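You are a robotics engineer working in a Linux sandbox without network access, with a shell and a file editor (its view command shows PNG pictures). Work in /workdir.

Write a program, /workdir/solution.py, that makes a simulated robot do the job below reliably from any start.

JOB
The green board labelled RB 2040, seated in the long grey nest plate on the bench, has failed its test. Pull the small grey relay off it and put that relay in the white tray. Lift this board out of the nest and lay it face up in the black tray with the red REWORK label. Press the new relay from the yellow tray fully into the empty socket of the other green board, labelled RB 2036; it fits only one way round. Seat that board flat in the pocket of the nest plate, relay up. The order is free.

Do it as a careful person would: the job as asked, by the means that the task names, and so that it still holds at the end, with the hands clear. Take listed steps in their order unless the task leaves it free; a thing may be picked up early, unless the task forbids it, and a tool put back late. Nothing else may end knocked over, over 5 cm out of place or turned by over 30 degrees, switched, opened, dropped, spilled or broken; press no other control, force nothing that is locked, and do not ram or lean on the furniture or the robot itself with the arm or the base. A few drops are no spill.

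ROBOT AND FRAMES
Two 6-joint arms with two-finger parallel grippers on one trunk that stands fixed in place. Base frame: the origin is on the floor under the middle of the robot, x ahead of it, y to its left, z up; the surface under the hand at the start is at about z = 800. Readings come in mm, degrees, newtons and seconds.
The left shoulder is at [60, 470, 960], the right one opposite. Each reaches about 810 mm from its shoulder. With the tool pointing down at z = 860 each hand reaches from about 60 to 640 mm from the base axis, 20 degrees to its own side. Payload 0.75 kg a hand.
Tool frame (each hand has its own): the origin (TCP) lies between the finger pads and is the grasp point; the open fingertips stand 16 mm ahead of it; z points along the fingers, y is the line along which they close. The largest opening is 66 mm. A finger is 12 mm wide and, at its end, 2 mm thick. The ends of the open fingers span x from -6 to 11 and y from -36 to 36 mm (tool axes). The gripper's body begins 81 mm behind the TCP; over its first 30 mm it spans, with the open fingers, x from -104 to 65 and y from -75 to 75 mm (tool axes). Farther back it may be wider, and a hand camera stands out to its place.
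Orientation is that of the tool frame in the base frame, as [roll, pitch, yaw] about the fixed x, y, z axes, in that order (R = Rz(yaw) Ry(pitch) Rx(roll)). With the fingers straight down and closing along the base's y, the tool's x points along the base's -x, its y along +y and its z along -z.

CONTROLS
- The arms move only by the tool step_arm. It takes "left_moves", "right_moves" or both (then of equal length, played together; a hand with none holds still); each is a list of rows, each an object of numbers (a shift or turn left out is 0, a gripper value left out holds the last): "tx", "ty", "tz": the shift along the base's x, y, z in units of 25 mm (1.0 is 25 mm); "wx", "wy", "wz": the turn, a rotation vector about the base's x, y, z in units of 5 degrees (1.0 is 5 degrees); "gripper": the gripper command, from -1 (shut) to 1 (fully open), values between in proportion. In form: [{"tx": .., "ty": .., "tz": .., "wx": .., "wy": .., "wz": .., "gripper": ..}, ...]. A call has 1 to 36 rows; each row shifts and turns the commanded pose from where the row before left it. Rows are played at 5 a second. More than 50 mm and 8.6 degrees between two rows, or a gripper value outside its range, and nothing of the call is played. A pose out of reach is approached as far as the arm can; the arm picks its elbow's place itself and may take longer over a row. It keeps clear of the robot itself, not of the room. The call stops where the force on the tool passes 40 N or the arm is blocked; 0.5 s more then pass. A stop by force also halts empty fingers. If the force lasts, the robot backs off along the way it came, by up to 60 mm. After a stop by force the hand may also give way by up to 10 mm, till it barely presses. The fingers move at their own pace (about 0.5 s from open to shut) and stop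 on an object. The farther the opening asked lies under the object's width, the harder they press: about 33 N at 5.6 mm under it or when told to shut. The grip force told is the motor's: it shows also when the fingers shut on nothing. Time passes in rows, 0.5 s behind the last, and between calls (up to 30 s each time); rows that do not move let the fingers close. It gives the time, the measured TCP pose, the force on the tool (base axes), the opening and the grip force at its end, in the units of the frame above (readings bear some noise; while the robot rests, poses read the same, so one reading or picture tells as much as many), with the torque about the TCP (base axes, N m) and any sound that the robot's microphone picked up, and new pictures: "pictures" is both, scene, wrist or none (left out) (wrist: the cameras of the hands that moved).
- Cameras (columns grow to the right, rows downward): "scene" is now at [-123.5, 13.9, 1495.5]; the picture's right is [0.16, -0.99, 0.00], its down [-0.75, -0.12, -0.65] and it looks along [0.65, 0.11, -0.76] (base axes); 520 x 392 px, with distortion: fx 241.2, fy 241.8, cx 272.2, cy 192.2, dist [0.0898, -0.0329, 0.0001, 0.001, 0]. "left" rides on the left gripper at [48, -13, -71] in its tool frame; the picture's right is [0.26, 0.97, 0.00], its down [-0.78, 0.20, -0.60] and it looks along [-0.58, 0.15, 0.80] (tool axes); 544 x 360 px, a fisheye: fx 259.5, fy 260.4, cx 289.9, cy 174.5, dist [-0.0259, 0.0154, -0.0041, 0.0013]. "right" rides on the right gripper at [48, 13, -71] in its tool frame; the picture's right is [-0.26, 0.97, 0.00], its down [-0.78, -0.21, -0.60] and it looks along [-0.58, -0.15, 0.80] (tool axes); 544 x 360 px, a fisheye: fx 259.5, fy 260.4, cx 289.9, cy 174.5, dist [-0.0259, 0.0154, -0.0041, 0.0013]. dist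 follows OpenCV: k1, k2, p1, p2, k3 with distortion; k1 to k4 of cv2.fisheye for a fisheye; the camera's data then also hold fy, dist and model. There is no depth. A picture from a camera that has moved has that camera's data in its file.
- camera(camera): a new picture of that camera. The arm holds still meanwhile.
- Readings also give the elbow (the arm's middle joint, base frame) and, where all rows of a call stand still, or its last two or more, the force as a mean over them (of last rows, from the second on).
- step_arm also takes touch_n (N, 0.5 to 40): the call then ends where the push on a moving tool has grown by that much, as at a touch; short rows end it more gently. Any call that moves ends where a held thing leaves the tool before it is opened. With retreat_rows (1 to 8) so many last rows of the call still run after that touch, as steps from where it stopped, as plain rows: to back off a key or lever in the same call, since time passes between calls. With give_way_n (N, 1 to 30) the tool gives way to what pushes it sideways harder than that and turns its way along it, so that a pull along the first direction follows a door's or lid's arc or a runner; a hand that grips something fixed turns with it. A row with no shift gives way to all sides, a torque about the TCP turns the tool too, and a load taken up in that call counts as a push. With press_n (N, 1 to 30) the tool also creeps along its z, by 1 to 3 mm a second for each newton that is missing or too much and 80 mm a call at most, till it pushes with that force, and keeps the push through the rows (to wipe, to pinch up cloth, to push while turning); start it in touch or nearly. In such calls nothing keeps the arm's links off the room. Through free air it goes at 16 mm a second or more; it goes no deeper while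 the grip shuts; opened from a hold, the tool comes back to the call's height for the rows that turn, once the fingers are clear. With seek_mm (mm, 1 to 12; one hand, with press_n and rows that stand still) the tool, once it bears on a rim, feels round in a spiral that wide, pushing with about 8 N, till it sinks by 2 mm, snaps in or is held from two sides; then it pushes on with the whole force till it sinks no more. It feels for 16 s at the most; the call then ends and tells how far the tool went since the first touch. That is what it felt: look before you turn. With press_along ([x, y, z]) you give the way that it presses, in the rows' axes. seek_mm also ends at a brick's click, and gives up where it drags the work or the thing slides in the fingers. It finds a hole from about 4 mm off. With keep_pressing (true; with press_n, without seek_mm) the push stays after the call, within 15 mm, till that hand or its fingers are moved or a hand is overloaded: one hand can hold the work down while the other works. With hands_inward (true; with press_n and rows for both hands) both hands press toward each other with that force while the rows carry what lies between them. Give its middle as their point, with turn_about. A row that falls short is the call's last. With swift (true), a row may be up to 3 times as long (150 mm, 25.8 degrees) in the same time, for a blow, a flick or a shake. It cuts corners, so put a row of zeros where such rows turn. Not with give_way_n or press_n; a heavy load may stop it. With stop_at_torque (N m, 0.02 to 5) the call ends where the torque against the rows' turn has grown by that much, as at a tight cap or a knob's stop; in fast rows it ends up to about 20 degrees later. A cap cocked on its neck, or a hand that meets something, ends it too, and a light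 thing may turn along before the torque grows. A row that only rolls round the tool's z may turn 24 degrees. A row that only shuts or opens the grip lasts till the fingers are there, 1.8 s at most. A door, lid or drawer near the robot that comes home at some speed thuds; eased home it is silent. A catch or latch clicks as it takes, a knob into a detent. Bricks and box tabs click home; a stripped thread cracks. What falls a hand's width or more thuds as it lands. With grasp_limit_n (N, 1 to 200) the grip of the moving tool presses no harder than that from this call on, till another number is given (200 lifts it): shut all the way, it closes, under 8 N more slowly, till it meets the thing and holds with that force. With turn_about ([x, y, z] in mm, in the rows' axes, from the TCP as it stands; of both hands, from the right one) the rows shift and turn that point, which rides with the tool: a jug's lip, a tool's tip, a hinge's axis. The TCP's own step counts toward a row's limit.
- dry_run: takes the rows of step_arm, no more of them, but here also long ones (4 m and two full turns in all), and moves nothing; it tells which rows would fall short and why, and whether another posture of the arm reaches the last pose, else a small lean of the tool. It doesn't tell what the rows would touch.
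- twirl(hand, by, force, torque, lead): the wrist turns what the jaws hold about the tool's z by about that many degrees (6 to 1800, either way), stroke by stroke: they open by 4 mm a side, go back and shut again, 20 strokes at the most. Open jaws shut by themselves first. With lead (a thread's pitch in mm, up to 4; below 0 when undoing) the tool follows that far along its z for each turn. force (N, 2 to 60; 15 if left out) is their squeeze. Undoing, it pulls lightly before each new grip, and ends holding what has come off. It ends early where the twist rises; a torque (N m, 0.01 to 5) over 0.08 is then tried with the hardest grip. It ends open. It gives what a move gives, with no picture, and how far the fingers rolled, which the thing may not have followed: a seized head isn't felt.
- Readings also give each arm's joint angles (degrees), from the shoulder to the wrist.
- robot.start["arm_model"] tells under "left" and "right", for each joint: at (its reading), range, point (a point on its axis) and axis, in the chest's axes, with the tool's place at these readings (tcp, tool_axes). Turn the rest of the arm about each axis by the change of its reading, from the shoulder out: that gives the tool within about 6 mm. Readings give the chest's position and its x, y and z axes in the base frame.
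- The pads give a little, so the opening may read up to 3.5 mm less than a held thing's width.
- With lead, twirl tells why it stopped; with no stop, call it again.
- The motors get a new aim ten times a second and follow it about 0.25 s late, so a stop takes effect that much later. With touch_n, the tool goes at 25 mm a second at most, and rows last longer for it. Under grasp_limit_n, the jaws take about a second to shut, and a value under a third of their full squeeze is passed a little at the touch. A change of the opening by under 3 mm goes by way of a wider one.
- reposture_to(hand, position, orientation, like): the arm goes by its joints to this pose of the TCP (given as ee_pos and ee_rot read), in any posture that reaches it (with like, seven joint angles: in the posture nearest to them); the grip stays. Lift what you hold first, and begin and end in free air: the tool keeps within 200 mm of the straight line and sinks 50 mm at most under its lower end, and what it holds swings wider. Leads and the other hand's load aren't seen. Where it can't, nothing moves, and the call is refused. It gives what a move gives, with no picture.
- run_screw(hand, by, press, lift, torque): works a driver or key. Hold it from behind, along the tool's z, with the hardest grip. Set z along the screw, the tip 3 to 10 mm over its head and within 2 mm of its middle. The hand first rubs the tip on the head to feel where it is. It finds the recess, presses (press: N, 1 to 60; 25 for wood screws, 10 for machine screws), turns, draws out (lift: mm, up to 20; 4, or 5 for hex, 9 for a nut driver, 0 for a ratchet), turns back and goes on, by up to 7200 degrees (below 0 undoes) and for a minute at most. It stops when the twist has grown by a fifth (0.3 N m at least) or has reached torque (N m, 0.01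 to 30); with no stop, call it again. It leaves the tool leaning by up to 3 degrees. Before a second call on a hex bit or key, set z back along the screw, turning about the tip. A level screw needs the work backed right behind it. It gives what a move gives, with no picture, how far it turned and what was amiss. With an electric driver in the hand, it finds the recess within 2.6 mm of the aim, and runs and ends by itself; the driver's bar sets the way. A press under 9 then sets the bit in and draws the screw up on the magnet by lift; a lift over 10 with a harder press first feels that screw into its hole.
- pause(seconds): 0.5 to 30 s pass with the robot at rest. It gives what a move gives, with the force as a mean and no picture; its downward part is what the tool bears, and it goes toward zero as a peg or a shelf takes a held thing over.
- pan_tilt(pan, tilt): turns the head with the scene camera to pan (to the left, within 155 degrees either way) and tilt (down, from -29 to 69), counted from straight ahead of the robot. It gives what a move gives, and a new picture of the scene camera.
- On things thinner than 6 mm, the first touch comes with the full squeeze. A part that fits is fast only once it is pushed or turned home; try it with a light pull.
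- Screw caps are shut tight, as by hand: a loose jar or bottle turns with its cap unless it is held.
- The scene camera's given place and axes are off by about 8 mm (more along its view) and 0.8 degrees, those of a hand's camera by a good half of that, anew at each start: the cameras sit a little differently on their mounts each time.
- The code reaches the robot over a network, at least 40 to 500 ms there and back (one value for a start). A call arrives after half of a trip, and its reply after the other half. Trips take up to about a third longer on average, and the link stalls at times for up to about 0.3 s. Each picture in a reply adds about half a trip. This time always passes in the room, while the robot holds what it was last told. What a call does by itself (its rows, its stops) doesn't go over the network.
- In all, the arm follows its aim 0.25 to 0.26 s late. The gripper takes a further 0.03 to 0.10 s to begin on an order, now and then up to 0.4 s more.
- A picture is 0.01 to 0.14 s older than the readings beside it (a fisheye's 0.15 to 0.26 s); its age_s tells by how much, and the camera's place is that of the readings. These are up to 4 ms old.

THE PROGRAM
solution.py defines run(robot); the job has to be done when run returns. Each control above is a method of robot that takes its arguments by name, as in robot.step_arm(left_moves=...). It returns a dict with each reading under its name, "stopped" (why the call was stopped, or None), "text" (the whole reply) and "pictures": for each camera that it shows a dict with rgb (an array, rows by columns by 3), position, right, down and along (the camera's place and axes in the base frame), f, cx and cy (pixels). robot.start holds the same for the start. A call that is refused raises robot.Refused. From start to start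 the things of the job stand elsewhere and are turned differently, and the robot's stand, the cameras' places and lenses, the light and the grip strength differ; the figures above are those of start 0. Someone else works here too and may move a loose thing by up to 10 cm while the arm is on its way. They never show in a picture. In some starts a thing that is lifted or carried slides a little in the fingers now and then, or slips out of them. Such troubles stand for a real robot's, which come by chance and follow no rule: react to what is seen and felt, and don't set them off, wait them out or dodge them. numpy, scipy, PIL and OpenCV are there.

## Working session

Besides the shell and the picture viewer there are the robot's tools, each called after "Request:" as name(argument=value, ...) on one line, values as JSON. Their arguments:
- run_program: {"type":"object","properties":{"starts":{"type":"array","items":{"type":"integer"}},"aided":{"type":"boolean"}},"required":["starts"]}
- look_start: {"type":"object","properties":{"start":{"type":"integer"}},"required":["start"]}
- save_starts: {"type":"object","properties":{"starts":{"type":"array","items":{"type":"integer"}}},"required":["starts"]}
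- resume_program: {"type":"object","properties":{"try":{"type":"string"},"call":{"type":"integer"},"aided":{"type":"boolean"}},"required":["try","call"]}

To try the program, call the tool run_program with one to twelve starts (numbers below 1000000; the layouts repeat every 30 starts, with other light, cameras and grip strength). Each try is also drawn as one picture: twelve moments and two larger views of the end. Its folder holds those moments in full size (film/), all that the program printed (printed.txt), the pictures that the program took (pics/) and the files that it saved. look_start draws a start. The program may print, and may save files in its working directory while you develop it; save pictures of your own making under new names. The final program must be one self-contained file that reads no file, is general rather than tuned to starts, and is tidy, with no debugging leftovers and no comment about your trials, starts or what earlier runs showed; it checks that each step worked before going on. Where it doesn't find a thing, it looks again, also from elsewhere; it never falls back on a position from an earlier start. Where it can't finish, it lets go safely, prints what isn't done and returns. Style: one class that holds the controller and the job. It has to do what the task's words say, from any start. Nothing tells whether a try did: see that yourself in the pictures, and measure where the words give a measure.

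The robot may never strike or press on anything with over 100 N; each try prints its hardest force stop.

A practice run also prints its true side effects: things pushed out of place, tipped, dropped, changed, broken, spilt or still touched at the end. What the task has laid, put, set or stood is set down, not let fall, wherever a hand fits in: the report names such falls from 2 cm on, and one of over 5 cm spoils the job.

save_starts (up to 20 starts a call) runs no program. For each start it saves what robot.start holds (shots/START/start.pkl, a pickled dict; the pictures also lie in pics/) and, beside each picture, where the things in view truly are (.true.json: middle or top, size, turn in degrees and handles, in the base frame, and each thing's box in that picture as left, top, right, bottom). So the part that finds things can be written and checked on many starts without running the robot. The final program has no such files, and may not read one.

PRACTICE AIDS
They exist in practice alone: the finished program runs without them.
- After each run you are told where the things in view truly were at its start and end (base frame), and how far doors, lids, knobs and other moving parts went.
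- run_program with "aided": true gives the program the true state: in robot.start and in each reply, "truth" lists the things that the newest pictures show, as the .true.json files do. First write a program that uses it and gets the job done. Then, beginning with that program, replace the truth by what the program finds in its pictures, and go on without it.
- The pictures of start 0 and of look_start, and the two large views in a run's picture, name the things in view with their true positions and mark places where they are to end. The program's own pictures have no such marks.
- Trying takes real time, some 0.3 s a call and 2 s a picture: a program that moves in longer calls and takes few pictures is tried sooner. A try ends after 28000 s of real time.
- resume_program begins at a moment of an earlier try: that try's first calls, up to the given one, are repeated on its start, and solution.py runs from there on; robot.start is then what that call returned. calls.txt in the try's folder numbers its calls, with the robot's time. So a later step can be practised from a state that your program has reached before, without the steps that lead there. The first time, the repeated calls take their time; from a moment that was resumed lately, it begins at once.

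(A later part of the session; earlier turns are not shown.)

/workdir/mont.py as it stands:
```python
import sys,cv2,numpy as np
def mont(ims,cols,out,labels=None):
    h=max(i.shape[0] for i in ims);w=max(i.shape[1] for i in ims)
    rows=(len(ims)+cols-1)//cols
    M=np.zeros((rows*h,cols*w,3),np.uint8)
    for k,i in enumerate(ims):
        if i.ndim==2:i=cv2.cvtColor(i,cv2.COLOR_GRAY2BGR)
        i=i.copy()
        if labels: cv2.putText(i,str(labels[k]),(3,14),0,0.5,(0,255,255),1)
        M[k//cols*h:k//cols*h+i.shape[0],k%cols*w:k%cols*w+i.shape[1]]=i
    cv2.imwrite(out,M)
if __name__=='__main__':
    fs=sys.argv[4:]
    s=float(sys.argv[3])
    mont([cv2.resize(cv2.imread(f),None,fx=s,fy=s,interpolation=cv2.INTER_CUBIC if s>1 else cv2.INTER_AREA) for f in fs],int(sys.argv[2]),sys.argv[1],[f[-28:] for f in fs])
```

```bash
cd /workdir; cat src/p_job.py
```

```text
    # ------------------------------------------------------------ handling things

    def pick(self, hand, name, grip):
        """Comes down on a thing, looking as it goes, and grips it."""
        width = 2 * abs(grip[:2, 1]) @ self.grips(name)[1]
        planned = self.place[name]
        self.park(OTHER[hand])
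        for height in (45, 13):
            goal = shift(z=height) @ self.place[name] @ grip
            if height > 30:
                self.travel(hand, goal, width + 16)
            else:
                self.move(hand, goal, 10)
            if not self.see(hand, name) or apart(planned, self.place[name]) > 20 or turn_between(planned, self.place[name]) > 15:
                raise Trouble(f'{name} is no longer where it was')
        self.untouched = {key: first for key, first in self.untouched.items() if key[1] != name}
        for rise in (0, 1.5, 3):
            goal = shift(z=rise) @ self.place[name] @ grip
            self.move(hand, goal, 4, free=rise == 0)
            if norm(apply(goal, TIP) - self.tips(hand)) > 1.2:
                self.nudge(hand, apply(goal, TIP) - self.tips(hand))
            in_hand = inv(self.tool(hand)) @ self.place[name]
            self.set_fingers(hand, 0)
            if abs(self.gap(hand) - width) < 2.2:
                self.held[hand] = dict(name=name, pose=in_hand, width=width, origin=self.place[name])
                return
            self.set_fingers(hand, width + 16)
        raise Trouble(f'the {hand} hand did not get hold of {name}')

    def load_pose(self, hand):
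        return self.tool(hand) @ self.held[hand]['pose']

    def bring(self, hand, goal, step, **options):
        """Moves the held thing to this pose."""
        self.move(hand, goal @ inv(self.held[hand]['pose']), step, **options)

    def carry(self, hand, goal):
        """Lifts the held thing and takes it to just above the goal."""
        load = self.held[hand]
        ends = self.carry_way(hand, load['name'], load['pose'], self.load_pose(hand), goal)
        if not ends:
            raise Trouble(f'there is no clear way for {load["name"]}')
        self.move(hand, ends[0], 8)
        self.move(hand, ends[1], 25)

    def carry_to_tray(self, hand, colour, spot):
        """Takes the held thing to above its spot in a tray, following the tray if it moves; gives the spot."""
        for _ in range(3):
            self.carry(hand, spot)
            tray = self.place[colour]
            if not self.tray_moved(colour):
                return spot
            turn = wrap(yaw_of(self.place[colour]) - yaw_of(tray), 180)
            spot = flat(*self.place[colour][:3, 3], yaw_of(tray) + turn) @ inv(tray) @ spot
        raise Trouble(f'the {colour} tray does not stand still')

    def lower(self, hand, goal):
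        """Sets the held thing down and keeps hold of it. The arm is soft, so aiming a little too low is gentle."""
        self.see_load(hand)
        self.bring(hand, shift(z=10) @ goal, 8)
        self.bring(hand, shift(z=-4) @ goal, 3, free=False)
        self.push(hand, 0)
        load = self.held[hand]
        if (self.load_pose(hand) - goal)[2, 3] > 7:
            raise Trouble(f'something is in the way of {load["name"]}')
        load['origin'] = self.place[load['name']] = levelled(self.load_pose(hand))

    def let_go(self, hand):
        load = self.held.pop(hand)
        self.place[load['name']] = levelled(self.tool(hand) @ load['pose'])
        self.push(hand, 0)
        self.set_fingers(hand, load['width'] + 16)
        self.move(hand, shift(z=20) @ self.tool(hand), 5, free=False)
        self.move(hand, shift(z=30) @ self.tool(hand), 15)

    def check_place(self, hand, name):
        """Looks where a thing has come to lie; gives the picture."""
        pic = self.picture(hand)
        return pic if self.see(hand, name, pic) else self.inspect(hand, name)[-1]

    def shift_board(self, hand, name, grip, spot):
        """Picks a board up, lays it down at the spot, and looks at it."""
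        self.pick(hand, name, grip)
        if self.in_tray('black', spot):
            spot = self.carry_to_tray(hand, 'black', spot)
        else:
            self.carry(hand, spot)
        self.lower(hand, spot)
        self.let_go(hand)
        self.check_place(hand, name)

    def stage_board(self, name, goals):
        """Moves a board on till one hand can take it to one of the goals; gives that hand, its grip and the goal."""
        for _ in range(8):
            hand, grip, target, final = self.plan_carry(name, goals)
            if (hand, name) not in self.untouched:
                self.inspect(hand, name)
            elif final:
                return hand, grip, target
            else:
                self.shift_board(hand, name, grip, target)
        raise Trouble(f'{name} does not get nearer to its place')

    def move_board(self, name, goals):
        hand, grip, goal = self.stage_board(name, goals)
        self.shift_board(hand, name, grip, goal)

    # ------------------------------------------------------------ the old board and its relay

    def way_in(self, hand, goal):
        """The offset from which a hand can come straight to the goal and stay farthest from the other hand."""
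        offsets = np.array([apply(spin(z=angle), (100, 0, 75)) for angle in range(0, 360, 15)])
        tools = np.array([[shift(*share * offset) @ goal for share in (0.25, 0.5, 0.75, 1)] for offset in offsets])
        possible = (spare_angle(inverse(self.chain[hand], tools)) > 1) & (self.room(hand, tools, self.obstacles(OLD_BOARD)) > 6)
        room = self.elbow_room(hand, tools) * possible
        best = np.argmax(room.mean(1) + room.min(1))
        if room[best].min() < 10:
            raise Trouble(f'the {hand} hand cannot get past the other')
        return offsets[best]

    def hold_board(self, hand, hold):
        """Presses the old board down with shut fingers."""
        offset = self.way_in(hand, self.place[OLD_BOARD] @ hold)
        self.travel(hand, shift(*offset) @ self.place[OLD_BOARD] @ hold, 30)
        self.way_out[hand] = self.tool(hand)
        self.move(hand, shift(*offset * (0.15, 0.15, 0.35)) @ self.place[OLD_BOARD] @ hold, 12)
        self.see(hand, OLD_BOARD)
        self.move(hand, shift(z=8) @ self.place[OLD_BOARD] @ hold, 5, opening=0)
        self.move(hand, shift(z=-2) @ self.place[OLD_BOARD] @ hold, 2, free=False)
        self.push(hand, 10)

    def release_board(self, hand):
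        self.push(hand, 0)
        out = self.way_out.pop(hand)
        self.move(hand, shift(*(out - self.tool(hand))[:3, 3] * (0.1, 0.1, 0.3)) @ self.tool(hand), 5, free=False)
        self.move(hand, out, 15)

    def pull_relay(self):
        """Lays the old board where both hands get at it; one holds it down and the other pulls the relay off."""
        spot, puller, grip, hold = self.plan_pull()
        if apart(spot, self.place[OLD_BOARD]) > 1:
            self.move_board(OLD_BOARD, spot[None])
        holder = OTHER[puller]
        for hand in (holder, puller):
            if (hand, OLD_BOARD) not in self.untouched:
                self.inspect(hand, OLD_BOARD)
        self.pick(puller, OLD_BOARD, grip)
        self.hold_board(holder, hold)
        start = self.tool(puller)
        for rise in (22, 36):
            self.move(puller, shift(z=rise) @ start, 2.5, free=False)
            if (self.tool(puller) - start)[2, 3] > 14:
                break
        else:
            raise Trouble('the old relay does not come out')
        if self.see(puller, OLD_BOARD) and (self.load_pose(puller) @ SEATED - self.place[OLD_BOARD] @ SEATED)[2, 3] < 8:
            raise Trouble('the old board came up with its relay')
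        self.plugged.remove(OLD_BOARD)
        self.held[puller].update(name=OLD_RELAY, pose=self.held[puller]['pose'] @ SEATED, origin=None)
        self.release_board(holder)
        self.park(holder)
        return puller

    def remove_old_relay(self):
        if OLD_BOARD in self.plugged:
            hand = self.pull_relay()
        else:
            hand = self.holder_of(OLD_RELAY) or self.fetch_relay(OLD_RELAY, self.white_spots())
        spots = self.white_spots()
        cost = self.carry_costs(hand, OLD_RELAY, inv(self.held[hand]['pose'])[None], self.load_pose(hand)[None], spots)
        self.lower(hand, self.carry_to_tray(hand, 'white', spots[cost.argmin()]))
        self.let_go(hand)
        self.check_place(hand, OLD_RELAY)
        self.park(hand)
        self.tray_moved('white')
        if not self.in_tray('white', self.place[OLD_RELAY]):
            raise Trouble('the old relay lies beside the white tray')

    def holder_of(self, name):
        return next((hand for hand, load in self.held.items() if load['name'] == name), None)

    def fetch_relay(self, name, goals):
        """Grips a loose relay so that it can go to one of the goals; gives the hand."""
        self.inspect(self.nearest_hand(self.place[name]), name)
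        start, options = self.place[name], []
        for hand in HANDS:
            cost = self.carry_costs(hand, name, RELAY_GRIPS, start[None], goals)[0] + 2 * abs(RELAY_GRIPS[:, 0, 1])
            options += [(cost[i, g], hand, RELAY_GRIPS[g], goals[i]) for i, g in np.argwhere(np.isfinite(cost))]
        for _, hand, grip, goal in sorted(options, key=lambda option: option[0]):
            if self.carry_way(hand, name, inv(grip), start, goal):
                self.park(OTHER[hand])
                self.pick(hand, name, grip)
                return hand
        raise Trouble(f'no hand can take {name} to its place')

    def rework_old_board(self):
        if not self.in_tray('black', self.place[OLD_BOARD], BOARD_AREA):
            self.move_board(OLD_BOARD, self.black_spots())
        if not self.in_tray('black', self.place[OLD_BOARD], BOARD_AREA) or tilt_of(self.place[OLD_BOARD]) > 4:
            raise Trouble('the old board does not lie flat in the black tray')

    # ------------------------------------------------------------ the new relay and its board

    def relay_offset(self, hand):
        """How far the held relay is from home in the new board's socket, from one picture of both."""
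        pic = self.see_load(hand)
        self.untouched.pop((hand, NEW_BOARD), None)
        if not self.see(hand, NEW_BOARD, pic):
            raise Trouble('the new board is no longer where it was')
        return to_vector(inv(self.mount[hand] @ pic['board'] @ SEATED) @ self.held[hand]['pose'])

    def fit_new_relay(self):
        self.inspect(self.nearest_hand(self.place[NEW_BOARD]), NEW_BOARD)
        self.place.setdefault(NEW_RELAY, self.place['yellow'] @ shift(z=TRAY_FLOOR + RELAY_HIGH))
        hand = self.holder_of(NEW_RELAY) or self.fetch_relay(NEW_RELAY, (self.place[NEW_BOARD] @ SEATED)[None])
        self.carry(hand, self.place[NEW_BOARD] @ SEATED)
        self.relay_offset(hand)
        self.bring(hand, shift(z=12) @ self.place[NEW_BOARD] @ SEATED, 6)
        self.relay_offset(hand)
        for trial in SEARCH:
            self.bring(hand, self.place[NEW_BOARD] @ shift(*trial, 6) @ SEATED, 3, free=False)
            for _ in range(4):
                miss = np.r_[trial, 5] - self.relay_offset(hand)[:3]
                if norm(miss[:2]) < 0.6:
                    break
                self.nudge(hand, self.place[NEW_BOARD][:3, :3] @ miss)
            self.move(hand, shift(z=miss[2] - 6.5) @ self.tool(hand), 1.5, free=False)
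            if self.relay_offset(hand)[2] < 1.6:
                break
        else:
            raise Trouble('the new relay does not go into the socket')
        self.push(hand, 10)
        self.push(hand, 0)
        self.move(hand, shift(z=8) @ self.tool(hand), 3, free=False)
        lifted = self.relay_offset(hand)
        self.move(hand, shift(z=-10) @ self.tool(hand), 3, free=False)
        if lifted[2] > 1.5:
            raise Trouble('the new relay does not hold in the socket')
        self.let_go(hand)
        del self.place[NEW_RELAY]
        self.plugged.add(NEW_BOARD)
        self.check_place(hand, NEW_BOARD)

    def seat_new_board(self):
        hand, grip, nest = self.stage_board(NEW_BOARD, self.place['nest'][None])
        self.inspect(hand, 'nest')
        for height in (45, 20):
            self.travel(hand, shift(z=height) @ self.place['nest'] @ grip, WIDE)
            self.see(hand, 'nest')
        nest = self.place['nest']
        self.pick(hand, NEW_BOARD, grip)
        self.carry(hand, nest)
        self.see_load(hand)
        self.bring(hand, shift(z=16) @ nest, 6)
        self.see_load(hand)
        for trial in 2 * SEARCH:
            above = nest @ shift(*trial, 9)
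            self.bring(hand, above, 3, free=False)
            for _ in range(3):
                miss = (above - self.load_pose(hand))[:3, 3]
                if norm(miss[:2]) > 0.6:
                    self.nudge(hand, miss)
            self.bring(hand, shift(z=-13) @ above, 2, free=False)
            self.see_load(hand)
            if apply(inv(nest) @ self.load_pose(hand), BOARD_AREA)[:, 2].max() < 3:
                break
        self.let_go(hand)
        pic = self.check_place(hand, NEW_BOARD)
        if apply(inv(nest) @ pic['pose'] @ pic['board'], BOARD_AREA)[:, 2].max() > 3:
            raise Trouble('the new board does not lie flat in the nest')

    # ------------------------------------------------------------ the whole job

    def make_safe(self):
        """Sets down what the hands hold where it came from, and takes the hands away."""
        for hand in sorted(HANDS, key=lambda hand: hand in self.held):
            if hand in self.way_out:
                self.release_board(hand)
            if hand in self.held:
                origin = self.held[hand]['origin']
                if origin is None:
                    continue
                if apart(origin, self.load_pose(hand)) > 8:
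                    self.carry(hand, origin)
                self.lower(hand, origin)
                self.let_go(hand)
            self.park(hand)

    def work(self):
        steps = ((self.survey, 'finding the things'),
                 (self.remove_old_relay, 'putting the old relay in the white tray'),
                 (self.rework_old_board, 'laying board RB 2040 in the black tray'),
                 (self.fit_new_relay, 'pressing the new relay into board RB 2036'),
                 (self.seat_new_board, 'seating board RB 2036 in the nest'))
        for step, what in steps:
            for _ in range(3):
                try:
                    step()
                    print('Done:', what)
                    break
                except Trouble as trouble:
                    print(f'Trouble with {what}: {trouble}')
                    self.make_safe()
                    self.look_over()
            else:
                print('Not done:', what)
                break
        self.make_safe()
```

```bash
cd /workdir; cat src/c_relay.py src/c_scene.py src/d_arm.py src/e_grips.py
```

```text
# ---------------------------------------------------------------- the relays
# Relay frame: origin in the middle of the top, x along the print. The notch for the socket's key is at -x.

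RELAY_HALF = np.array([14.0, 6.0])
RELAY_HIGH = 12.0
SEATED = shift(18, 4, 13.88)          # a relay that is fully home, in its board's frame
PRINT = (                             # the strokes of "24 V 8 A"
    ((-11.35, 1.15), (-10.85, 1.6), (-10.05, 1.75), (-9.3, 1.5), (-9.2, 0.85), (-9.6, 0.2), (-11.35, -1.4), (-9, -1.45)),
    ((-6.35, -1.55), (-6.35, 1.75), (-6.7, 1.7), (-8.3, -0.65), (-5.5, -0.65)),
    ((-3.4, 1.8), (-2.15, -1.5), (-1.85, -1.5), (-0.55, 1.8)),
    ((4.45, 0.2), (3.6, 0.55), (3.5, 1.3), (4.45, 1.7), (5.4, 1.3), (5.3, 0.55), (4.45, 0.2), (3.45, -0.3),
     (3.45, -1.05), (4.45, -1.5), (5.5, -1.05), (5.5, -0.3), (4.45, 0.2)),
    ((7.85, -1.55), (9.1, 1.75), (9.5, 1.75), (10.85, -1.55)), ((8.3, -0.5), (10.3, -0.5)))


def print_pattern(points, sigma):
    """How bright the print is at these points of the top, under a blur of sigma millimetres."""
    canvas = np.zeros((320, 640), np.float32)
    strokes = [np.round(20 * np.add(stroke, (16, 8))).astype(np.int32) for stroke in PRINT]
    cv2.polylines(canvas, strokes, False, 1.0, 15)
    return sample(blur(canvas, 20 * sigma), 20 * (points[..., :2] + (16, 8)))


def fit_relay(pic, seen, spread):
    """Refines a relay's pose in the camera's frame on its print; gives the pose and the correlation.

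    spread tells how far each shift and turn, in the relay's own axes, may be off."""
    points = grid(np.arange(-12.6, 12.3, 0.35), np.arange(-3.4, 3.7, 0.35), [0])
    shown = sample(pic['open'], project(pic, apply(seen, points))) > 0.99
    if shown.mean() < 0.6:
        return seen, 0.0
    points, start = points[shown], seen
    x, y = points[:, 0], points[:, 1]
    shading = np.linalg.qr(np.c_[x ** 0, x, x * x, x ** 3, y, x * y])[0]

    def contrast(values):
        values = values - shading @ (shading.T @ values)
        return values / (values.std() + 1e-6)

    for sigma in (1.5, 0.6):
        grey = blur(grey_of(pic), sigma).astype(float)
        wanted = contrast(print_pattern(points, np.hypot(sigma, 0.9) * norm(seen[:3, 3]) / pic['f']))

        def misses(v):
            pixels = project(pic, apply(seen @ from_vector(v), points))
            return contrast(ndimage.map_coordinates(grey, pixels.T[::-1], order=1, mode='nearest')) - wanted

        seen = seen @ from_vector(solve(misses, 6, 0.7, lambda v: to_vector(inv(start) @ seen @ from_vector(v)) / spread, 6))
    return seen, 1 - (misses(np.zeros(6)) ** 2).mean() / 2


def search_relays(pic, guess, radius, swing, rise=2.0):
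    """Upright relays within radius and swing of a guessed pose in the camera's frame: (pose, correlation), best first."""
    cell = 0.5
    across = np.arange(-radius - 16, radius + 16.1, cell)
    view = sample(grey_of(pic), project(pic, apply(guess, grid(across, across, [0])))).reshape(len(across), -1)
    view = blur(view, 0.8) - blur(view, 3.0)
    patch = grid(np.arange(-16, 16.1, cell), np.arange(-16, 16.1, cell), [0]).reshape(65, 65, 3)
    sigma = 0.9 * norm(guess[:3, 3]) / pic['f']
    trials = grid(np.arange(-swing, swing + 0.1, 5.0), (0.96, 1.0, 1.04))
    turned = np.array([apply(spin(z=-yaw), patch) / scale for yaw, scale in trials])
    guesses, eye = [], inv(guess)[:3, 3]
    for (yaw, scale), points, pattern in zip(trials, turned, print_pattern(turned, sigma)):
        window = (abs(points[..., :2]) < (12.7, 3.8)).all(-1).astype(np.float32)
        pattern = (blur(pattern, 0.8) - blur(pattern, 3.0)) * window
        energy = cv2.matchTemplate(view * view + 0.5, window, cv2.TM_CCORR)
        match = cv2.matchTemplate(view, pattern / norm(pattern), cv2.TM_CCORR) / np.sqrt(np.maximum(energy, 1))
        for i, j in np.argwhere((match == cv2.dilate(match, np.ones((31, 31)))) & (match > 0.4)):
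            place = np.array([i * cell - radius, j * cell - radius, 0])
            guesses.append((match[i, j], *(eye + (place - eye) / scale), yaw))
    found = [fit_relay(pic, guess @ flat(*g[1:]), [3, 3, rise, 0.05, 0.05, 5]) for g in sorted(guesses, reverse=True)[:10]]
    best = []
    for seen, match in sorted(found, key=lambda f: -f[1]):
        if all(norm(seen[:3, 3] - other[:3, 3]) > 14 for other, _ in best):
            best.append((seen, match))
    return best


# ---------------------------------------------------------------- the bench, as the head's camera sees it

BENCH = 800.0
BENCH_CELL = 2.5
BENCH_X, BENCH_Y = np.arange(120, 760, BENCH_CELL), np.arange(-680, 700, BENCH_CELL)
FARTHEST = 680.0                      # no hand reaches farther ahead
TRAY_FLOOR = 4.0
TRAYS = dict(white=(70, 60, 35), black=(130, 70, 22), yellow=(70, 60, 18))     # half length, half width, height
OUTLINES = dict(white=(68, 58, 35), black=(127, 70, 14), yellow=(68, 60, 12), green=(47, 32, 4))
UNSEEN = 0.3                          # what a hidden stretch of an outline counts for


def top_view(pic, image, height):
    points = apply(inv(pic['pose']), grid(BENCH_X, BENCH_Y, [BENCH + height]))
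    return sample(image, project(pic, points).reshape(len(BENCH_X), len(BENCH_Y), 2))


def at_places(view, points):
    """A top view's values at these points of the base frame."""
    return sample(view, (points[..., 1::-1] - [BENCH_Y[0], BENCH_X[0]]) / BENCH_CELL)


def colour_maps(pic):
    """For each colour, a picture that is high on it; a step of 1 is a clear edge."""
    rgb = pic['rgb'].astype(np.float32)
    bench = top_view(pic, rgb, 0).reshape(-1, 3)
    bench = np.median(bench[bench.sum(1) > np.median(bench.sum(1))], axis=0)
    tint = np.log(rgb / bench + 0.1)
    red, green, blue = np.moveaxis(tint, -1, 0)
    return dict(white=np.maximum(tint.min(2) + red - 0.15, -0.8) / 0.06, black=-np.minimum(green, -0.15) / 0.25,
                yellow=np.maximum(np.minimum(red, green) - blue, 0.15) / 0.2,
                green=np.clip(green - np.maximum(red, blue - 0.05), 0.02, 0.3) / 0.06,
                bare=((blur(green, 0.8) > -0.35) & (np.ptp(tint, axis=2) < 0.2)).astype(np.float32) * pic['open'])


def outline_scores(pic, colour):
    """How well the outline of the thing of this colour shows around each place of the bench, and at which yaw."""
    *half, height = OUTLINES[colour]
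    half = np.round(np.divide(half, BENCH_CELL)).astype(int)
    top = top_view(pic, np.where(pic['open'] > 0, pic['colours'][colour], np.nan).astype(np.float32), height)
    size, middle = int(norm(top.shape)), np.array(top.shape[::-1]) / 2
    yaws, scores = np.arange(0, 180, 3.0), []
    for yaw in yaws:
        turn = cv2.getRotationMatrix2D(tuple(middle), -yaw, 1)
        turn[:, 2] += size / 2 - middle
        view, sides = cv2.warpAffine(top, turn, (size, size)), []
        for axis, way in grid((0, 1), (1, -1)):
            rise = view - np.roll(view, -4 * way, axis)
            if colour == 'white':
                rise = np.minimum(rise, np.maximum(view - np.roll(view, 3 * way, axis), np.minimum(view, 0.5)))
            rise = cv2.dilate(cv2.patchNaNs(np.clip(rise, 0, 1), UNSEEN), np.ones(np.roll((3, 1), axis)))
            sides.append(np.roll(cv2.blur(rise, tuple(np.roll((2 * half[1 - axis] - 3, 3), axis).tolist())), -way * half[axis], axis))
        score = sum(sides) / 6 + np.minimum.reduce(sides) / 3
        scores.append(cv2.warpAffine(score, turn, top.shape[::-1], flags=cv2.WARP_INVERSE_MAP | cv2.INTER_LINEAR))
    scores = ndimage.gaussian_filter(np.array(scores), (0.6, 1, 1), mode='wrap')
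    return scores.max(0), yaws[scores.argmax(0)]


def best_outlines(scores, yaws):
    """The places where the scores peak: (pose, score), best first."""
    peaks = np.argwhere((scores == cv2.dilate(scores, np.ones((45, 45)))) & (scores > UNSEEN + 0.05))
    found = [(flat(BENCH_X[i], BENCH_Y[j], BENCH, yaws[i, j]), scores[i, j]) for i, j in peaks if BENCH_X[i] < FARTHEST]
    return sorted(found, key=lambda f: -f[1])


# ---------------------------------------------------------------- the arms' kinematics
# Joints: waist, shoulder (from upright), elbow (from straight), forearm roll, wrist bend, tool roll.

DOWN = np.diag([-1.0, 1.0, -1.0, 1.0])                   # fingers down, camera on the robot's side
JOINT_LOW = np.array([-150, -40, 26, -125, 12, -166])    # the part of the joints' ranges that is used
JOINT_HIGH = np.array([150, 77, 150, 125, 120, 166])
DECK_FRONT, DECK_TOP = 184, 834                          # the robot's own deck


def arm_chain(model, chest):
    shoulder, elbow, wrist = np.array(model['point'], float)[[1, 3, 5]]
    return dict(shoulder=shoulder + chest, upper=norm(elbow - shoulder), fore=norm(wrist - elbow),
                hand=norm(model['tcp'] - wrist))


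def forward(chain, angles):
    """The tool's pose, and the fingertips' shift for one degree of each joint."""
    frame, points, axes = shift(*chain['shoulder']), [], []
    for axis, angle, length in zip((2, 1, 1, 2, 1, 2), angles, (0, chain['upper'], chain['fore'], 0, chain['hand'], 0)):
        points.append(frame[:3, 3])
        axes.append(frame[:3, axis])
        frame = frame @ spin(*angle * np.eye(3)[axis]) @ shift(z=length)
    return frame, np.radians(np.cross(axes, apply(frame, TIP) - np.array(points))).T


def inverse(chain, tools):
    """Joint angles, elbow up, for one pose of the tool or an array of them."""
    x, y, z = np.moveaxis(tools[..., :3, 3] - chain['hand'] * tools[..., :3, 2] - chain['shoulder'], -1, 0)
    a, b = chain['upper'], chain['fore']
    waist = np.arctan2(y, x)
    elbow = np.arccos(np.clip((x * x + y * y + z * z - a * a - b * b) / (2 * a * b), -1, 1))
    shoulder = np.arctan2(np.hypot(x, y), z) - np.arctan2(b * np.sin(elbow), a + b * np.cos(elbow))
    cw, sw, cp, sp = np.cos(waist), np.sin(waist), np.cos(shoulder + elbow), np.sin(shoulder + elbow)
    forearm = np.stack([cw * cp, sw * cp, -sp, -sw, cw, 0 * cw, cw * sp, sw * sp, cp], -1)
    r = forearm.reshape(waist.shape + (3, 3)) @ tools[..., :3, :3]
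    return np.degrees(np.stack([waist, shoulder, elbow, np.arctan2(r[..., 1, 2], r[..., 0, 2]),
                                np.arccos(np.clip(r[..., 2, 2], -1, 1)), np.arctan2(r[..., 2, 1], -r[..., 2, 0])], -1))


def spare_angle(angles):
    """How far the tightest joint is from the end of its range."""
    return np.minimum(angles - JOINT_LOW, JOINT_HIGH - angles).min(-1)


def straight_path(chain, start, goal):
    """Finely spaced joint angles that take the fingertips straight from start to goal; None if there are none.

    A turn about the upright keeps what the hand holds level. It may go either way round, and early or late."""
    ends = inverse(chain, np.array([start, goal]))
    change = goal[:3, :3] @ start[:3, :3].T
    swing = np.degrees(np.arctan2(change[1, 0] - change[0, 1], change[0, 0] + change[1, 1]))
    lean = between(start, spin(z=-swing) @ goal)[3:]
    t = np.linspace(0, 1, 81)[:, None]
    tools = np.tile(np.eye(4), (len(t), 1, 1))
    for yaw in (swing, swing - np.copysign(360, swing)):
        for share in (t, np.clip(4 * t, 0, 1), np.clip(4 * t - 3, 0, 1), np.clip(4 * t - 1.5, 0, 1)):
            turns = (Rotation.from_rotvec(share * [0, 0, yaw], degrees=True)
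                     * Rotation.from_rotvec(share * lean, degrees=True))
            tools[:, :3, :3] = turns.as_matrix() @ start[:3, :3]
            tools[:, :3, 3] = (1 - t) * apply(start, TIP) + t * apply(goal, TIP) - tools[:, :3, :3] @ TIP
            path = inverse(chain, tools)
            if (spare_angle(path).min() > min(0, spare_angle(ends[0])) - 1 and path[:, 2].min() > 12
                    and abs(np.diff(path, axis=0)).max() < 60):
                return path
    return None


def paced(chain, path, step):
    """The path in rows that start and end gently and go at most step millimetres each."""
    ends = [apply(forward(chain, angles)[0], TIP) for angles in path[[0, -1]]]
    turns = abs(np.diff(path, axis=0))
    effort = np.maximum(norm(turns, axis=1) / min(8.0, step / 2), norm(ends[1] - ends[0]) / len(turns) / step)
    effort = np.r_[0, np.cumsum(effort + 1e-9)]
    t = np.linspace(0, 1, max(2, int(np.ceil(1.5 * effort[-1]))) + 1)
    return np.array([np.interp(t * t * (3 - 2 * t) * effort[-1], effort, joint) for joint in path.T]).T


def hand_at(point, yaw=0.0, pitch=0.0, roll=0.0):
    """The tool's pose with its fingertips at point; the camera looks toward yaw, pitch leans the hand away from it."""
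    return shift(*point) @ spin(z=yaw) @ spin(x=roll) @ spin(y=pitch) @ DOWN @ shift(*-TIP)


def hand_balls(hand):
    """Spheres (x, y, z, radius; tool frame) that cover a hand, from the middle of its fingers to its wrist."""
    side = -1 if hand == 'left' else 1
    pairs = [(1, 14, -12, 12), (0, 19, -30, 17), (-1, 24, -52, 24), (-3, 20, -90, 22), (-3, 58, -90, 21),
             (-88, 10, -113, 21), (-60, 10, -122, 18)]
    singles = [(2, 0, 2, 4), (51, 13 * side, -81, 15), (-12, 0, -118, 32), (0, 0, -160, 45), (0, 0, -195, 40)]
    return np.r_[pairs, np.multiply(pairs, (1, -1, 1, 1)), singles]


def ball_places(tools, balls):
    return balls[:, :3] @ np.swapaxes(tools[..., :3, :3], -1, -2) + tools[..., None, :3, 3]


def hands_apart(left, right):
    """The free distance between the hands at these poses, or arrays of poses, with a margin around their bodies."""
    a, b = hand_balls('left'), hand_balls('right')
    distance = norm(ball_places(left, a)[..., :, None, :] - ball_places(right, b)[..., None, :, :], axis=-1)
    radii = a[:, 3] + 8 * (a[:, 2] < -60)
    return (distance - radii[:, None] - radii).min((-1, -2))


# ---------------------------------------------------------------- grips, holds and obstacles

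def block_grips(middle, leans):
    """Poses of the tool that grip an upright block across or along, with the fingers' lowest corner at middle's height."""
    return np.array([hand_at(np.add(middle, (0, 0, TIP_HALF * abs(np.sin(np.radians(lean))))), yaw, lean)
                     for yaw, lean in grid((0, 90, 180, 270), leans)])


def frame_points(half, heights):
    """Points along the four walls of a box."""
    xs, ys = (np.linspace(-h, h, int(h / 4) + 2) for h in half)
    return np.r_[grid(xs, ys[[0, -1]], heights), grid(xs[[0, -1]], ys, heights)]


SOCKET_HALF = np.array([16.25, 8.2])
RELAY_GRIPS = block_grips((0, 0, -6.7), np.arange(-48, 49, 8))
SOCKET_GRIPS = block_grips((18.15, 4, 0.8), np.arange(-16, 17, 8))
HOLDS = np.array([hand_at((x, y, 0), yaw, lean)          # shut fingers that hold a board down beside its parts
                  for x, y in ((-12, -16), (-12, 22), (2, -19), (20, -20), (20, 26), (41, -16), (41, 22))
                  for yaw, lean in grid(np.arange(0, 360, 20), (-46, -34, -20, 25, 42))])
BOARD_PARTS = np.r_[grid((-43,), (-14, -7, 0, 7, 14), (9,)), grid((-28,), (-4, 8), (9,)), grid((6, 18, 30), (4,), (13,))]
BOARD_AREA = grid(np.linspace(-50, 50, 11), np.linspace(-35, 35, 8), [0])
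NESTED = BENCH + 11.6                                    # height of the upper face of a board in the nest
NEST_PARTS = np.r_[frame_points((56, 41), (-4, 3)), grid((160, 170), (65, 75), (0, 12)), grid((-200, -190), (-70, -60), (0, 12))]
PLATE_EDGE = frame_points((212, 100), [-9]) - (30, 0, 0)


def excess(amount, scale):
    return (np.maximum(amount, 0) / scale) ** 2


def leverage(holds):
    """The pull on the relay that each hold bears, for a push of one, before the board tips over an edge."""
    points, relay = ball_places(holds, TIP[None])[:, 0, :2], SEATED[:2, 3]
    return np.minimum((BOARD_HALF + points) / (BOARD_HALF + relay), (BOARD_HALF - points) / (BOARD_HALF - relay)).min(1)


def apart(a, b):
    """The level distance between two poses."""
    return norm(a[:2, 3] - b[:2, 3])


def levelled(m):
    return flat(*m[:3, 3], yaw_of(m))


def turn_between(a, b):
    """The angle between poses, or arrays of poses."""
    return np.degrees(np.arccos(np.clip(((a[..., :3, :3] * b[..., :3, :3]).sum((-1, -2)) - 1) / 2, -1, 1)))
```

```bash
cd /workdir; cat src/o_plan.py; cat dev/logwrap.py dev/lib.py dev/ed.py
```

```text
    # ------------------------------------------------------------ planning

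    def nearest_hand(self, place):
        return min(HANDS, key=lambda hand: norm(self.chain[hand]['shoulder'] - place[:3, 3]))

    def in_tray(self, colour, place, points=((0, 0, 0),)):
        return bool(np.all(abs(apply(inv(self.place[colour]) @ place, points)[:, :2]) < TRAYS[colour][:2]))

    def floor_at(self, place):
        """The height of what a thing at this place rests on."""
        if apart(place, self.place['nest']) < 50:
            return NESTED - BOARD_THICK
        return BENCH + TRAY_FLOOR * any(self.in_tray(colour, place) for colour in TRAYS)

    def obstacles(self, *without):
        """Points on the things that stand on the bench."""
        shapes = {colour: frame_points(size[:2], np.arange(size[2], 0, -12)) for colour, size in TRAYS.items()}
        shapes.update({'nest': NEST_PARTS, OLD_BOARD: BOARD_PARTS, NEW_BOARD: BOARD_PARTS})
        points = [apply(self.place[name], shape) for name, shape in shapes.items() if name in self.place and name not in without]
        return cKDTree(np.concatenate([np.zeros((1, 3))] + points))

    def room(self, hand, tools, obstacles):
        """The free distance around the hand at these poses: to things, bench, deck and the machine behind the nest."""
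        balls = hand_balls(hand)
        places = ball_places(tools, balls)
        free = np.minimum(obstacles.query(places, distance_upper_bound=70)[0], places[..., 2] - BENCH + 30 * (balls[:, 2] > -40))
        free = np.minimum(free, norm(np.maximum(places[..., ::2] - (DECK_FRONT, DECK_TOP), 0), axis=-1))
        if 'nest' in self.place:
            free = np.minimum(free, self.place['nest'][0, 3] + 160 - places[..., 0])
        return (free - balls[:, 3]).min(-1)

    def elbow_room(self, hand, tools):
        """The free distance to the other hand as it stands."""
        return hands_apart(**{hand: tools, OTHER[hand]: self.tool(OTHER[hand])})

    def strain(self, hand, tools, obstacles):
        """How awkward each of these poses is; infinite where it is out of reach or too tight."""
        angles = inverse(self.chain[hand], tools)
        spare = np.minimum(spare_angle(angles), spare_angle(inverse(self.chain[hand], shift(z=45) @ tools)))
        room = np.zeros(spare.shape)
        room[spare > 4] = self.room(hand, tools[spare > 4], obstacles)
        lean = np.degrees(np.arccos(np.clip(-tools[..., 2, 2], -1, 1)))
        slant = np.degrees(np.arccos(np.clip(tools[..., 2, :3] @ (0.456, 0, -0.89), -1, 1)))
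        cost = (excess(lean, 30) + excess(slant - 50, 15) + excess(60 - angles[..., 2], 12)
                + excess(20 - spare, 10) + excess(18 - room, 6))
        return np.where(room > 4, cost, np.inf)

    def grips(self, name):
        """The ways to grip a thing, in its own frame, and the half size of what the fingers close on."""
        if name not in BOARDS:
            return RELAY_GRIPS, RELAY_HALF
        return (SEATED @ RELAY_GRIPS, RELAY_HALF) if name in self.plugged else (SOCKET_GRIPS, SOCKET_HALF)

    def black_spots(self):
        return np.array([self.place['black'] @ flat(x, 0, TRAY_FLOOR + BOARD_THICK, yaw)
                         for x, yaw in grid((-50, -25, 0, 25, 50), (0, 180))])

    def white_spots(self):
        return np.array([self.place['white'] @ flat(0, 0, TRAY_FLOOR + RELAY_HIGH, yaw) for yaw in range(0, 360, 10)])

    def free_spots(self, name):
        """Bare places between the arms where a board can lie for a while."""
        xs = np.arange(BENCH_X[0] + 100, self.place['nest'][0, 3] + 30, 20)
        spots = np.array([flat(x, y, BENCH + BOARD_THICK, yaw) for x, y, yaw in grid(xs, np.arange(-220, 221, 20), np.arange(0, 360, 30))])
        spots = spots[at_places(self.bare, ball_places(spots, 1.15 * BOARD_AREA)).mean(1) > 0.98]
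        points = ball_places(spots, BOARD_AREA + (0, 0, 5))
        room = self.obstacles(name).query(points, distance_upper_bound=30)[0].min(1)
        other = apply(self.place[BOARDS[name == OLD_BOARD]], BOARD_AREA)
        edges = cKDTree(np.r_[apply(self.place['nest'], PLATE_EDGE), other]).query(points, distance_upper_bound=30)[0].min(1)
        return spots[(room > 20) & (edges > 14)]

    def carry_way(self, hand, name, in_hand, start, goal):
        """The lowest safe way of a held thing: the tool's poses above both ends, or None."""
        obstacles, board = self.obstacles(name), name in BOARDS
        line = cKDTree(np.linspace(start[:2, 3], goal[:2, 3], 50))
        passed = line.query(obstacles.data[:, :2])[0] < (80 if board else 40)
        level = obstacles.data[passed, 2].max(initial=BENCH) + (18 if board else RELAY_HIGH + 12)
        level = max(level, goal[2, 3] + 15)
        for extra in (0, 12, 25):
            ends = [shift(z=level + extra - end[2, 3]) @ end @ inv(in_hand) for end in (start, goal)]
            path = straight_path(self.chain[hand], *ends)
            if path is not None:
                tools = np.array([forward(self.chain[hand], angles)[0] for angles in path[::4]])
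                if self.room(hand, tools, obstacles).min() > 10:
                    return ends
        return None

    def carry_costs(self, hand, name, grips, starts, goals):
        """For each start, goal and grip, how awkward it is to take a thing from the one to the other."""
        obstacles = self.obstacles(name)
        first, last = (self.strain(hand, ends[:, None] @ grips, obstacles) for ends in (starts, goals))
        return first[:, None] + last + excess(turn_between(starts[:, None], goals), 150)[..., None]

    def plan_carry(self, name, goals):
        """Hand, grip and target that bring a thing to one of the goals, or else to a spot from which it can go on."""
        grips, start = self.grips(name)[0], self.place[name]
        options = []
        for hand in HANDS:
            cost = self.carry_costs(hand, name, grips, start[None], goals)[0]
            options += [(cost[i, g], hand, grips[g], goals[i], True) for i, g in np.argwhere(np.isfinite(cost))]
        spots = self.free_spots(name) if name in BOARDS else []
        for hand in HANDS if len(spots) else ():
            onward = np.min([self.carry_costs(h, name, grips, spots, goals).min((1, 2)) for h in HANDS], axis=0)
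            cost = self.carry_costs(hand, name, grips, start[None], spots)[0] + onward[:, None] + 6
            options += [(cost[i, g], hand, grips[g], spots[i], False) for i, g in np.argwhere(np.isfinite(cost))]
        for _, hand, grip, target, final in sorted(options, key=lambda option: option[0])[:300]:
            if self.carry_way(hand, name, inv(grip), start, target):
                return hand, grip, target, final
        raise Trouble(f'no hand can take {name} to its place')

    def plan_pull(self):
        """Where the old board is to lie for the pull, the hand that pulls, its grip, and the other hand's hold."""
        board, obstacles = self.place[OLD_BOARD], self.obstacles(OLD_BOARD)
        grips, in_tray = SEATED @ RELAY_GRIPS, self.black_spots()
        spots = np.concatenate([[board], in_tray, self.free_spots(OLD_BOARD)])
        onward = np.min([self.carry_costs(h, OLD_BOARD, SOCKET_GRIPS, spots, in_tray).min((1, 2)) for h in HANDS], axis=0)
        detour = np.where([self.in_tray('black', spot) for spot in spots], 0, np.minimum(6 + onward, 25))
        detour[1:] += 4 + np.minimum(np.min([self.carry_costs(h, OLD_BOARD, grips, board[None], spots[1:])[0].min(1)
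                                             for h in HANDS], axis=0), 15) / 2
        detour[0] += 12 * (apart(board, self.place['nest']) < 50)      # on the sprung probes a board rocks when held
        best = np.inf, None
        for puller, holder in OTHER.items():
            room = np.min([hands_apart(**{puller: shift(z=z) @ grips[:, None], holder: HOLDS}) for z in (0, 18, 36)], axis=0)
            pair = np.where(room > 10, excess(30 - room, 8), np.inf) + excess(0.6 - leverage(HOLDS), 0.25)
            balls = hand_balls(holder)
            room = (cKDTree(BOARD_PARTS).query(ball_places(HOLDS, balls))[0] - balls[:, 3]).min(1)
            pair += np.where(room > 6, excess(14 - room, 4), np.inf)
            pull = self.carry_costs(puller, OLD_BOARD, RELAY_GRIPS, spots @ SEATED, self.white_spots()).min(1) + detour[:, None]
            for i in np.argsort(pull.min(1)):
                if pull[i].min() < best[0]:
                    cost = pull[i][:, None] + pair + self.strain(holder, spots[i] @ HOLDS, obstacles)
                    g, h = np.unravel_index(cost.argmin(), cost.shape)
                    if cost[g, h] < best[0]:
                        best = cost[g, h], (spots[i], puller, grips[g], HOLDS[h])
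        if not best[1]:
            raise Trouble('both hands cannot get at the old board together')
        return best[1]



import pickle, traceback, time as _time
np.set_printoptions(precision=1,suppress=True,linewidth=200)
SHORT={'relay board':'OB','empty-socket board':'NB','weighing tray':'white','rework tray':'black','relay tray':'yellow'}
def P(M):
    if isinstance(M,np.ndarray) and M.shape==(4,4):
        if M[2,2]<-0.3:
            d=M@shift(*TIP)@inv(DOWN);y,p,r=Rotation.from_matrix(d[:3,:3]).as_euler('ZYX',degrees=True);return 'H(%.1f,%.1f,%.1f y%.0f p%.0f r%.0f)'%(*d[:3,3],y,p,r)
        return '(%.1f,%.1f,%.1f y%.1f t%.1f)'%(*M[:3,3],yaw_of(M),tilt_of(M))
    if isinstance(M,np.ndarray): return str(M) if M.size<=6 else '..'
    if isinstance(M,(tuple,list)): return ' '.join(P(m) for m in M)
    if isinstance(M,dict) or M is None: return ''
    if isinstance(M,float): return '%.2f'%M
    return str(M).replace('board RB 2040','OB').replace('board RB 2036','NB')
class Logged:
    def __init__(s,robot):
        s.r=robot;s.start=robot.start;s.Refused=robot.Refused;s.log=[dict(robot.start,fn='start')];s.truth={};s.job=None;s.out=open('dbg.txt','w');s.take(robot.start)
    def take(s,o):
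        rel=sorted((*t['centre'],t['yaw'],t['tilt']) for t in o.get('truth') or [] if t['name']=='plug-in relay')
        for t in o.get('truth') or []:
            n=SHORT.get(t['name'])
            if n:
                v=(*t.get('centre',t.get('top'))[:2+(n in('OB','NB'))],t['yaw'],t.get('tilt',0))
                if n not in s.truth or abs(np.subtract(v,s.truth[n])).max()>1.5: s.say('   TRUE',n,' '.join('%g'%x for x in v));s.truth[n]=v
        known=s.truth.setdefault('relays',[])
        for v in rel:
            if not any(abs(np.subtract(v,k)).max()<1.5 for k in known): known.append(v);s.say('   TRUE relay',' '.join('%g'%x for x in v))
    def say(s,*a):
        print(len(s.log)-1,*a,file=s.out);s.out.flush()
    def __getattr__(s,name):
        f=getattr(s.r,name)
        def g(**kw):
            o=f(**kw)
            d=dict(o,fn=name,kw=kw,stack=[f.name for f in traceback.extract_stack()[-14:-1] if f.name!='traced'])
            if s.job is not None: d['state']=pickle.dumps({k:v for k,v in s.job.__dict__.items() if k not in('robot','now','bare') and not callable(v)})
            s.log.append(d);s.take(o)
            if o.get('stopped'): s.say('STOP',o['stopped'],d['stack'][-5:])
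            for k in o:
                if 'hear' in k or 'reach' in k or 'note' in k: s.say('NOTE',k,o[k])
            return o
        return g
    def save(s): pickle.dump(s.log,open('log.pkl','wb'));s.out.close()
def trace(j,r,name,after=lambda *a:''):
    f=getattr(j,name,None)
    if f is None: return
    def traced(*a,**k):
        try: o=f(*a,**k)
        except Trouble as e:
            if not hasattr(e,'told'): e.told=1;r.say('TROUBLE',name,e)
            raise
        r.say(name,P(a),'->',P(o),P(after(*a)));return o
    setattr(j,name,traced)
def run(robot):
    r=Logged(robot);j=RelayJob(r);r.job=j
    for n in 'survey plan_pull plan_carry tray_moved look_over relay_on relay_offset make_safe let_go remove_old_relay rework_old_board fit_new_relay seat_new_board find_mount nest_pose'.split(): trace(j,r,n)
    for n in('move','travel'): trace(j,r,n,lambda h,G,*a:(between(G@shift(*TIP),j.tool(h)@shift(*TIP)),'F',np.array(j.now[h+'_wrist_force']).round().astype(int)))
    trace(j,r,'see',lambda h,n,*a:j.place[n])
    trace(j,r,'see_load',lambda h:(j.load_pose(h),inv(j.held[h]['pose']),j.gap(h)))
    trace(j,r,'pick',lambda h,*a:j.gap(h));trace(j,r,'nudge',lambda h,*a:j.tool(h))
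    try: j.work()
    except Exception: r.say(traceback.format_exc());raise
    finally: r.save()
import os;os.environ['OPENBLAS_NUM_THREADS']='1'
import glob,pickle,sys,json,time
sys.path.insert(0,'/workdir')
from mont import mont
_s=''.join(open(_f).read() for _f in sorted(glob.glob('/workdir/src/[a-y]_*.py')));open('/tmp/all.py','w').write(_s);exec(compile(_s,'/tmp/all.py','exec'))
np.set_printoptions(precision=2,suppress=True,linewidth=200)
def load(run): return pickle.load(open(f'/workdir/runs/{run}/log.pkl','rb'))
def gam(im,g=0.65): return (255*(np.clip(im,0,255)/255.)**g).astype('uint8')
def bgr(im): return np.ascontiguousarray(im[...,::-1])
def campose(c): return pose(np.c_[c['right'],c['down'],c['along']],c['position'])
def tool(o,h): return pose(Rotation.from_euler('xyz',o[h+'_ee_rot'],degrees=True).as_matrix(),o[h+'_ee_pos'])
def ortho(M): return pose(Rotation.from_matrix(M[:3,:3]).as_matrix(),M[:3,3])
def up(c,s=2,g=0.65): return cv2.resize(bgr(gam(c['rgb'],g)),None,fx=s,fy=s,interpolation=cv2.INTER_CUBIC)
def dots(im,uv,s=2,col=(0,0,255),r=1):
    for u in np.reshape(uv,(-1,2)):cv2.circle(im,tuple(np.round((u+.5)*s-.5).astype(int).tolist()),r,col,-1)
def rect(c,M,x0,x1,y0,y1,res,z=0,img=None):
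    X,Y=np.meshgrid(np.arange(x0,x1+1e-6,res),np.arange(y1,y0-1e-6,-res))
    return sample(c['rgb'] if img is None else img,project(c,apply(M,np.stack([X,Y,X*0+z],-1))),cv2.INTER_CUBIC)
def plot(series,title='',W=750,H=230):
    im=np.full((H,W,3),255,np.uint8);lo=min(np.nanmin(s) for s in series);hi=max(np.nanmax(s) for s in series)+1e-6
    st=10**np.floor(np.log10((hi-lo)/2));st*=[1,2,5][int((hi-lo)/st>8)+int((hi-lo)/st>16)]
    Y=lambda v:int(H-10-(v-lo)/(hi-lo)*(H-20));n=max(len(s) for s in series);X=lambda i:int(45+i*(W-50)/n)
    for v in np.arange(np.ceil(lo/st)*st,hi,st):cv2.line(im,(45,Y(v)),(W,Y(v)),(220,220,220));cv2.putText(im,'%g'%round(v,3),(0,Y(v)+4),0,.4,(0,0,0))
    for i in range(0,n,10):cv2.line(im,(X(i),0),(X(i),H),(230,230,230))
    for s,c in zip(series,[(200,0,0),(0,0,220),(0,150,0),(0,150,200),(150,0,150),(0,0,0)]):cv2.polylines(im,[np.array([(X(i),Y(v)) for i,v in enumerate(s)])],False,c,1,cv2.LINE_AA)
    cv2.putText(im,title,(50,14),0,.5,(0,0,0));return im
import re
class F:
    def __init__(s,n):
        import glob
        s.p=glob.glob(f'/workdir/src/*_{n}.py')[0];s.s=open(s.p).read()
    def __enter__(s): return s
    def __exit__(s,t,*a):
        if t is None: open(s.p,'w').write(s.s)
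    def rep(s,a,b):
        assert s.s.count(a)==1,(s.s.count(a),a)
        s.s=s.s.replace(a,b)
    def fn(s,name,new):
        m=re.search(r'^( *)def %s\('%name,s.s,re.M);assert m,name
        e=re.compile(r'\n\n+(?= {0,%d}\S)|\n*\Z'%len(m[1])).search(s.s,m.end())
        s.s=s.s[:m.start()]+new.strip('\n')+s.s[e.start():] if new.strip() else s.s[:m.start()]+s.s[e.end():]
```

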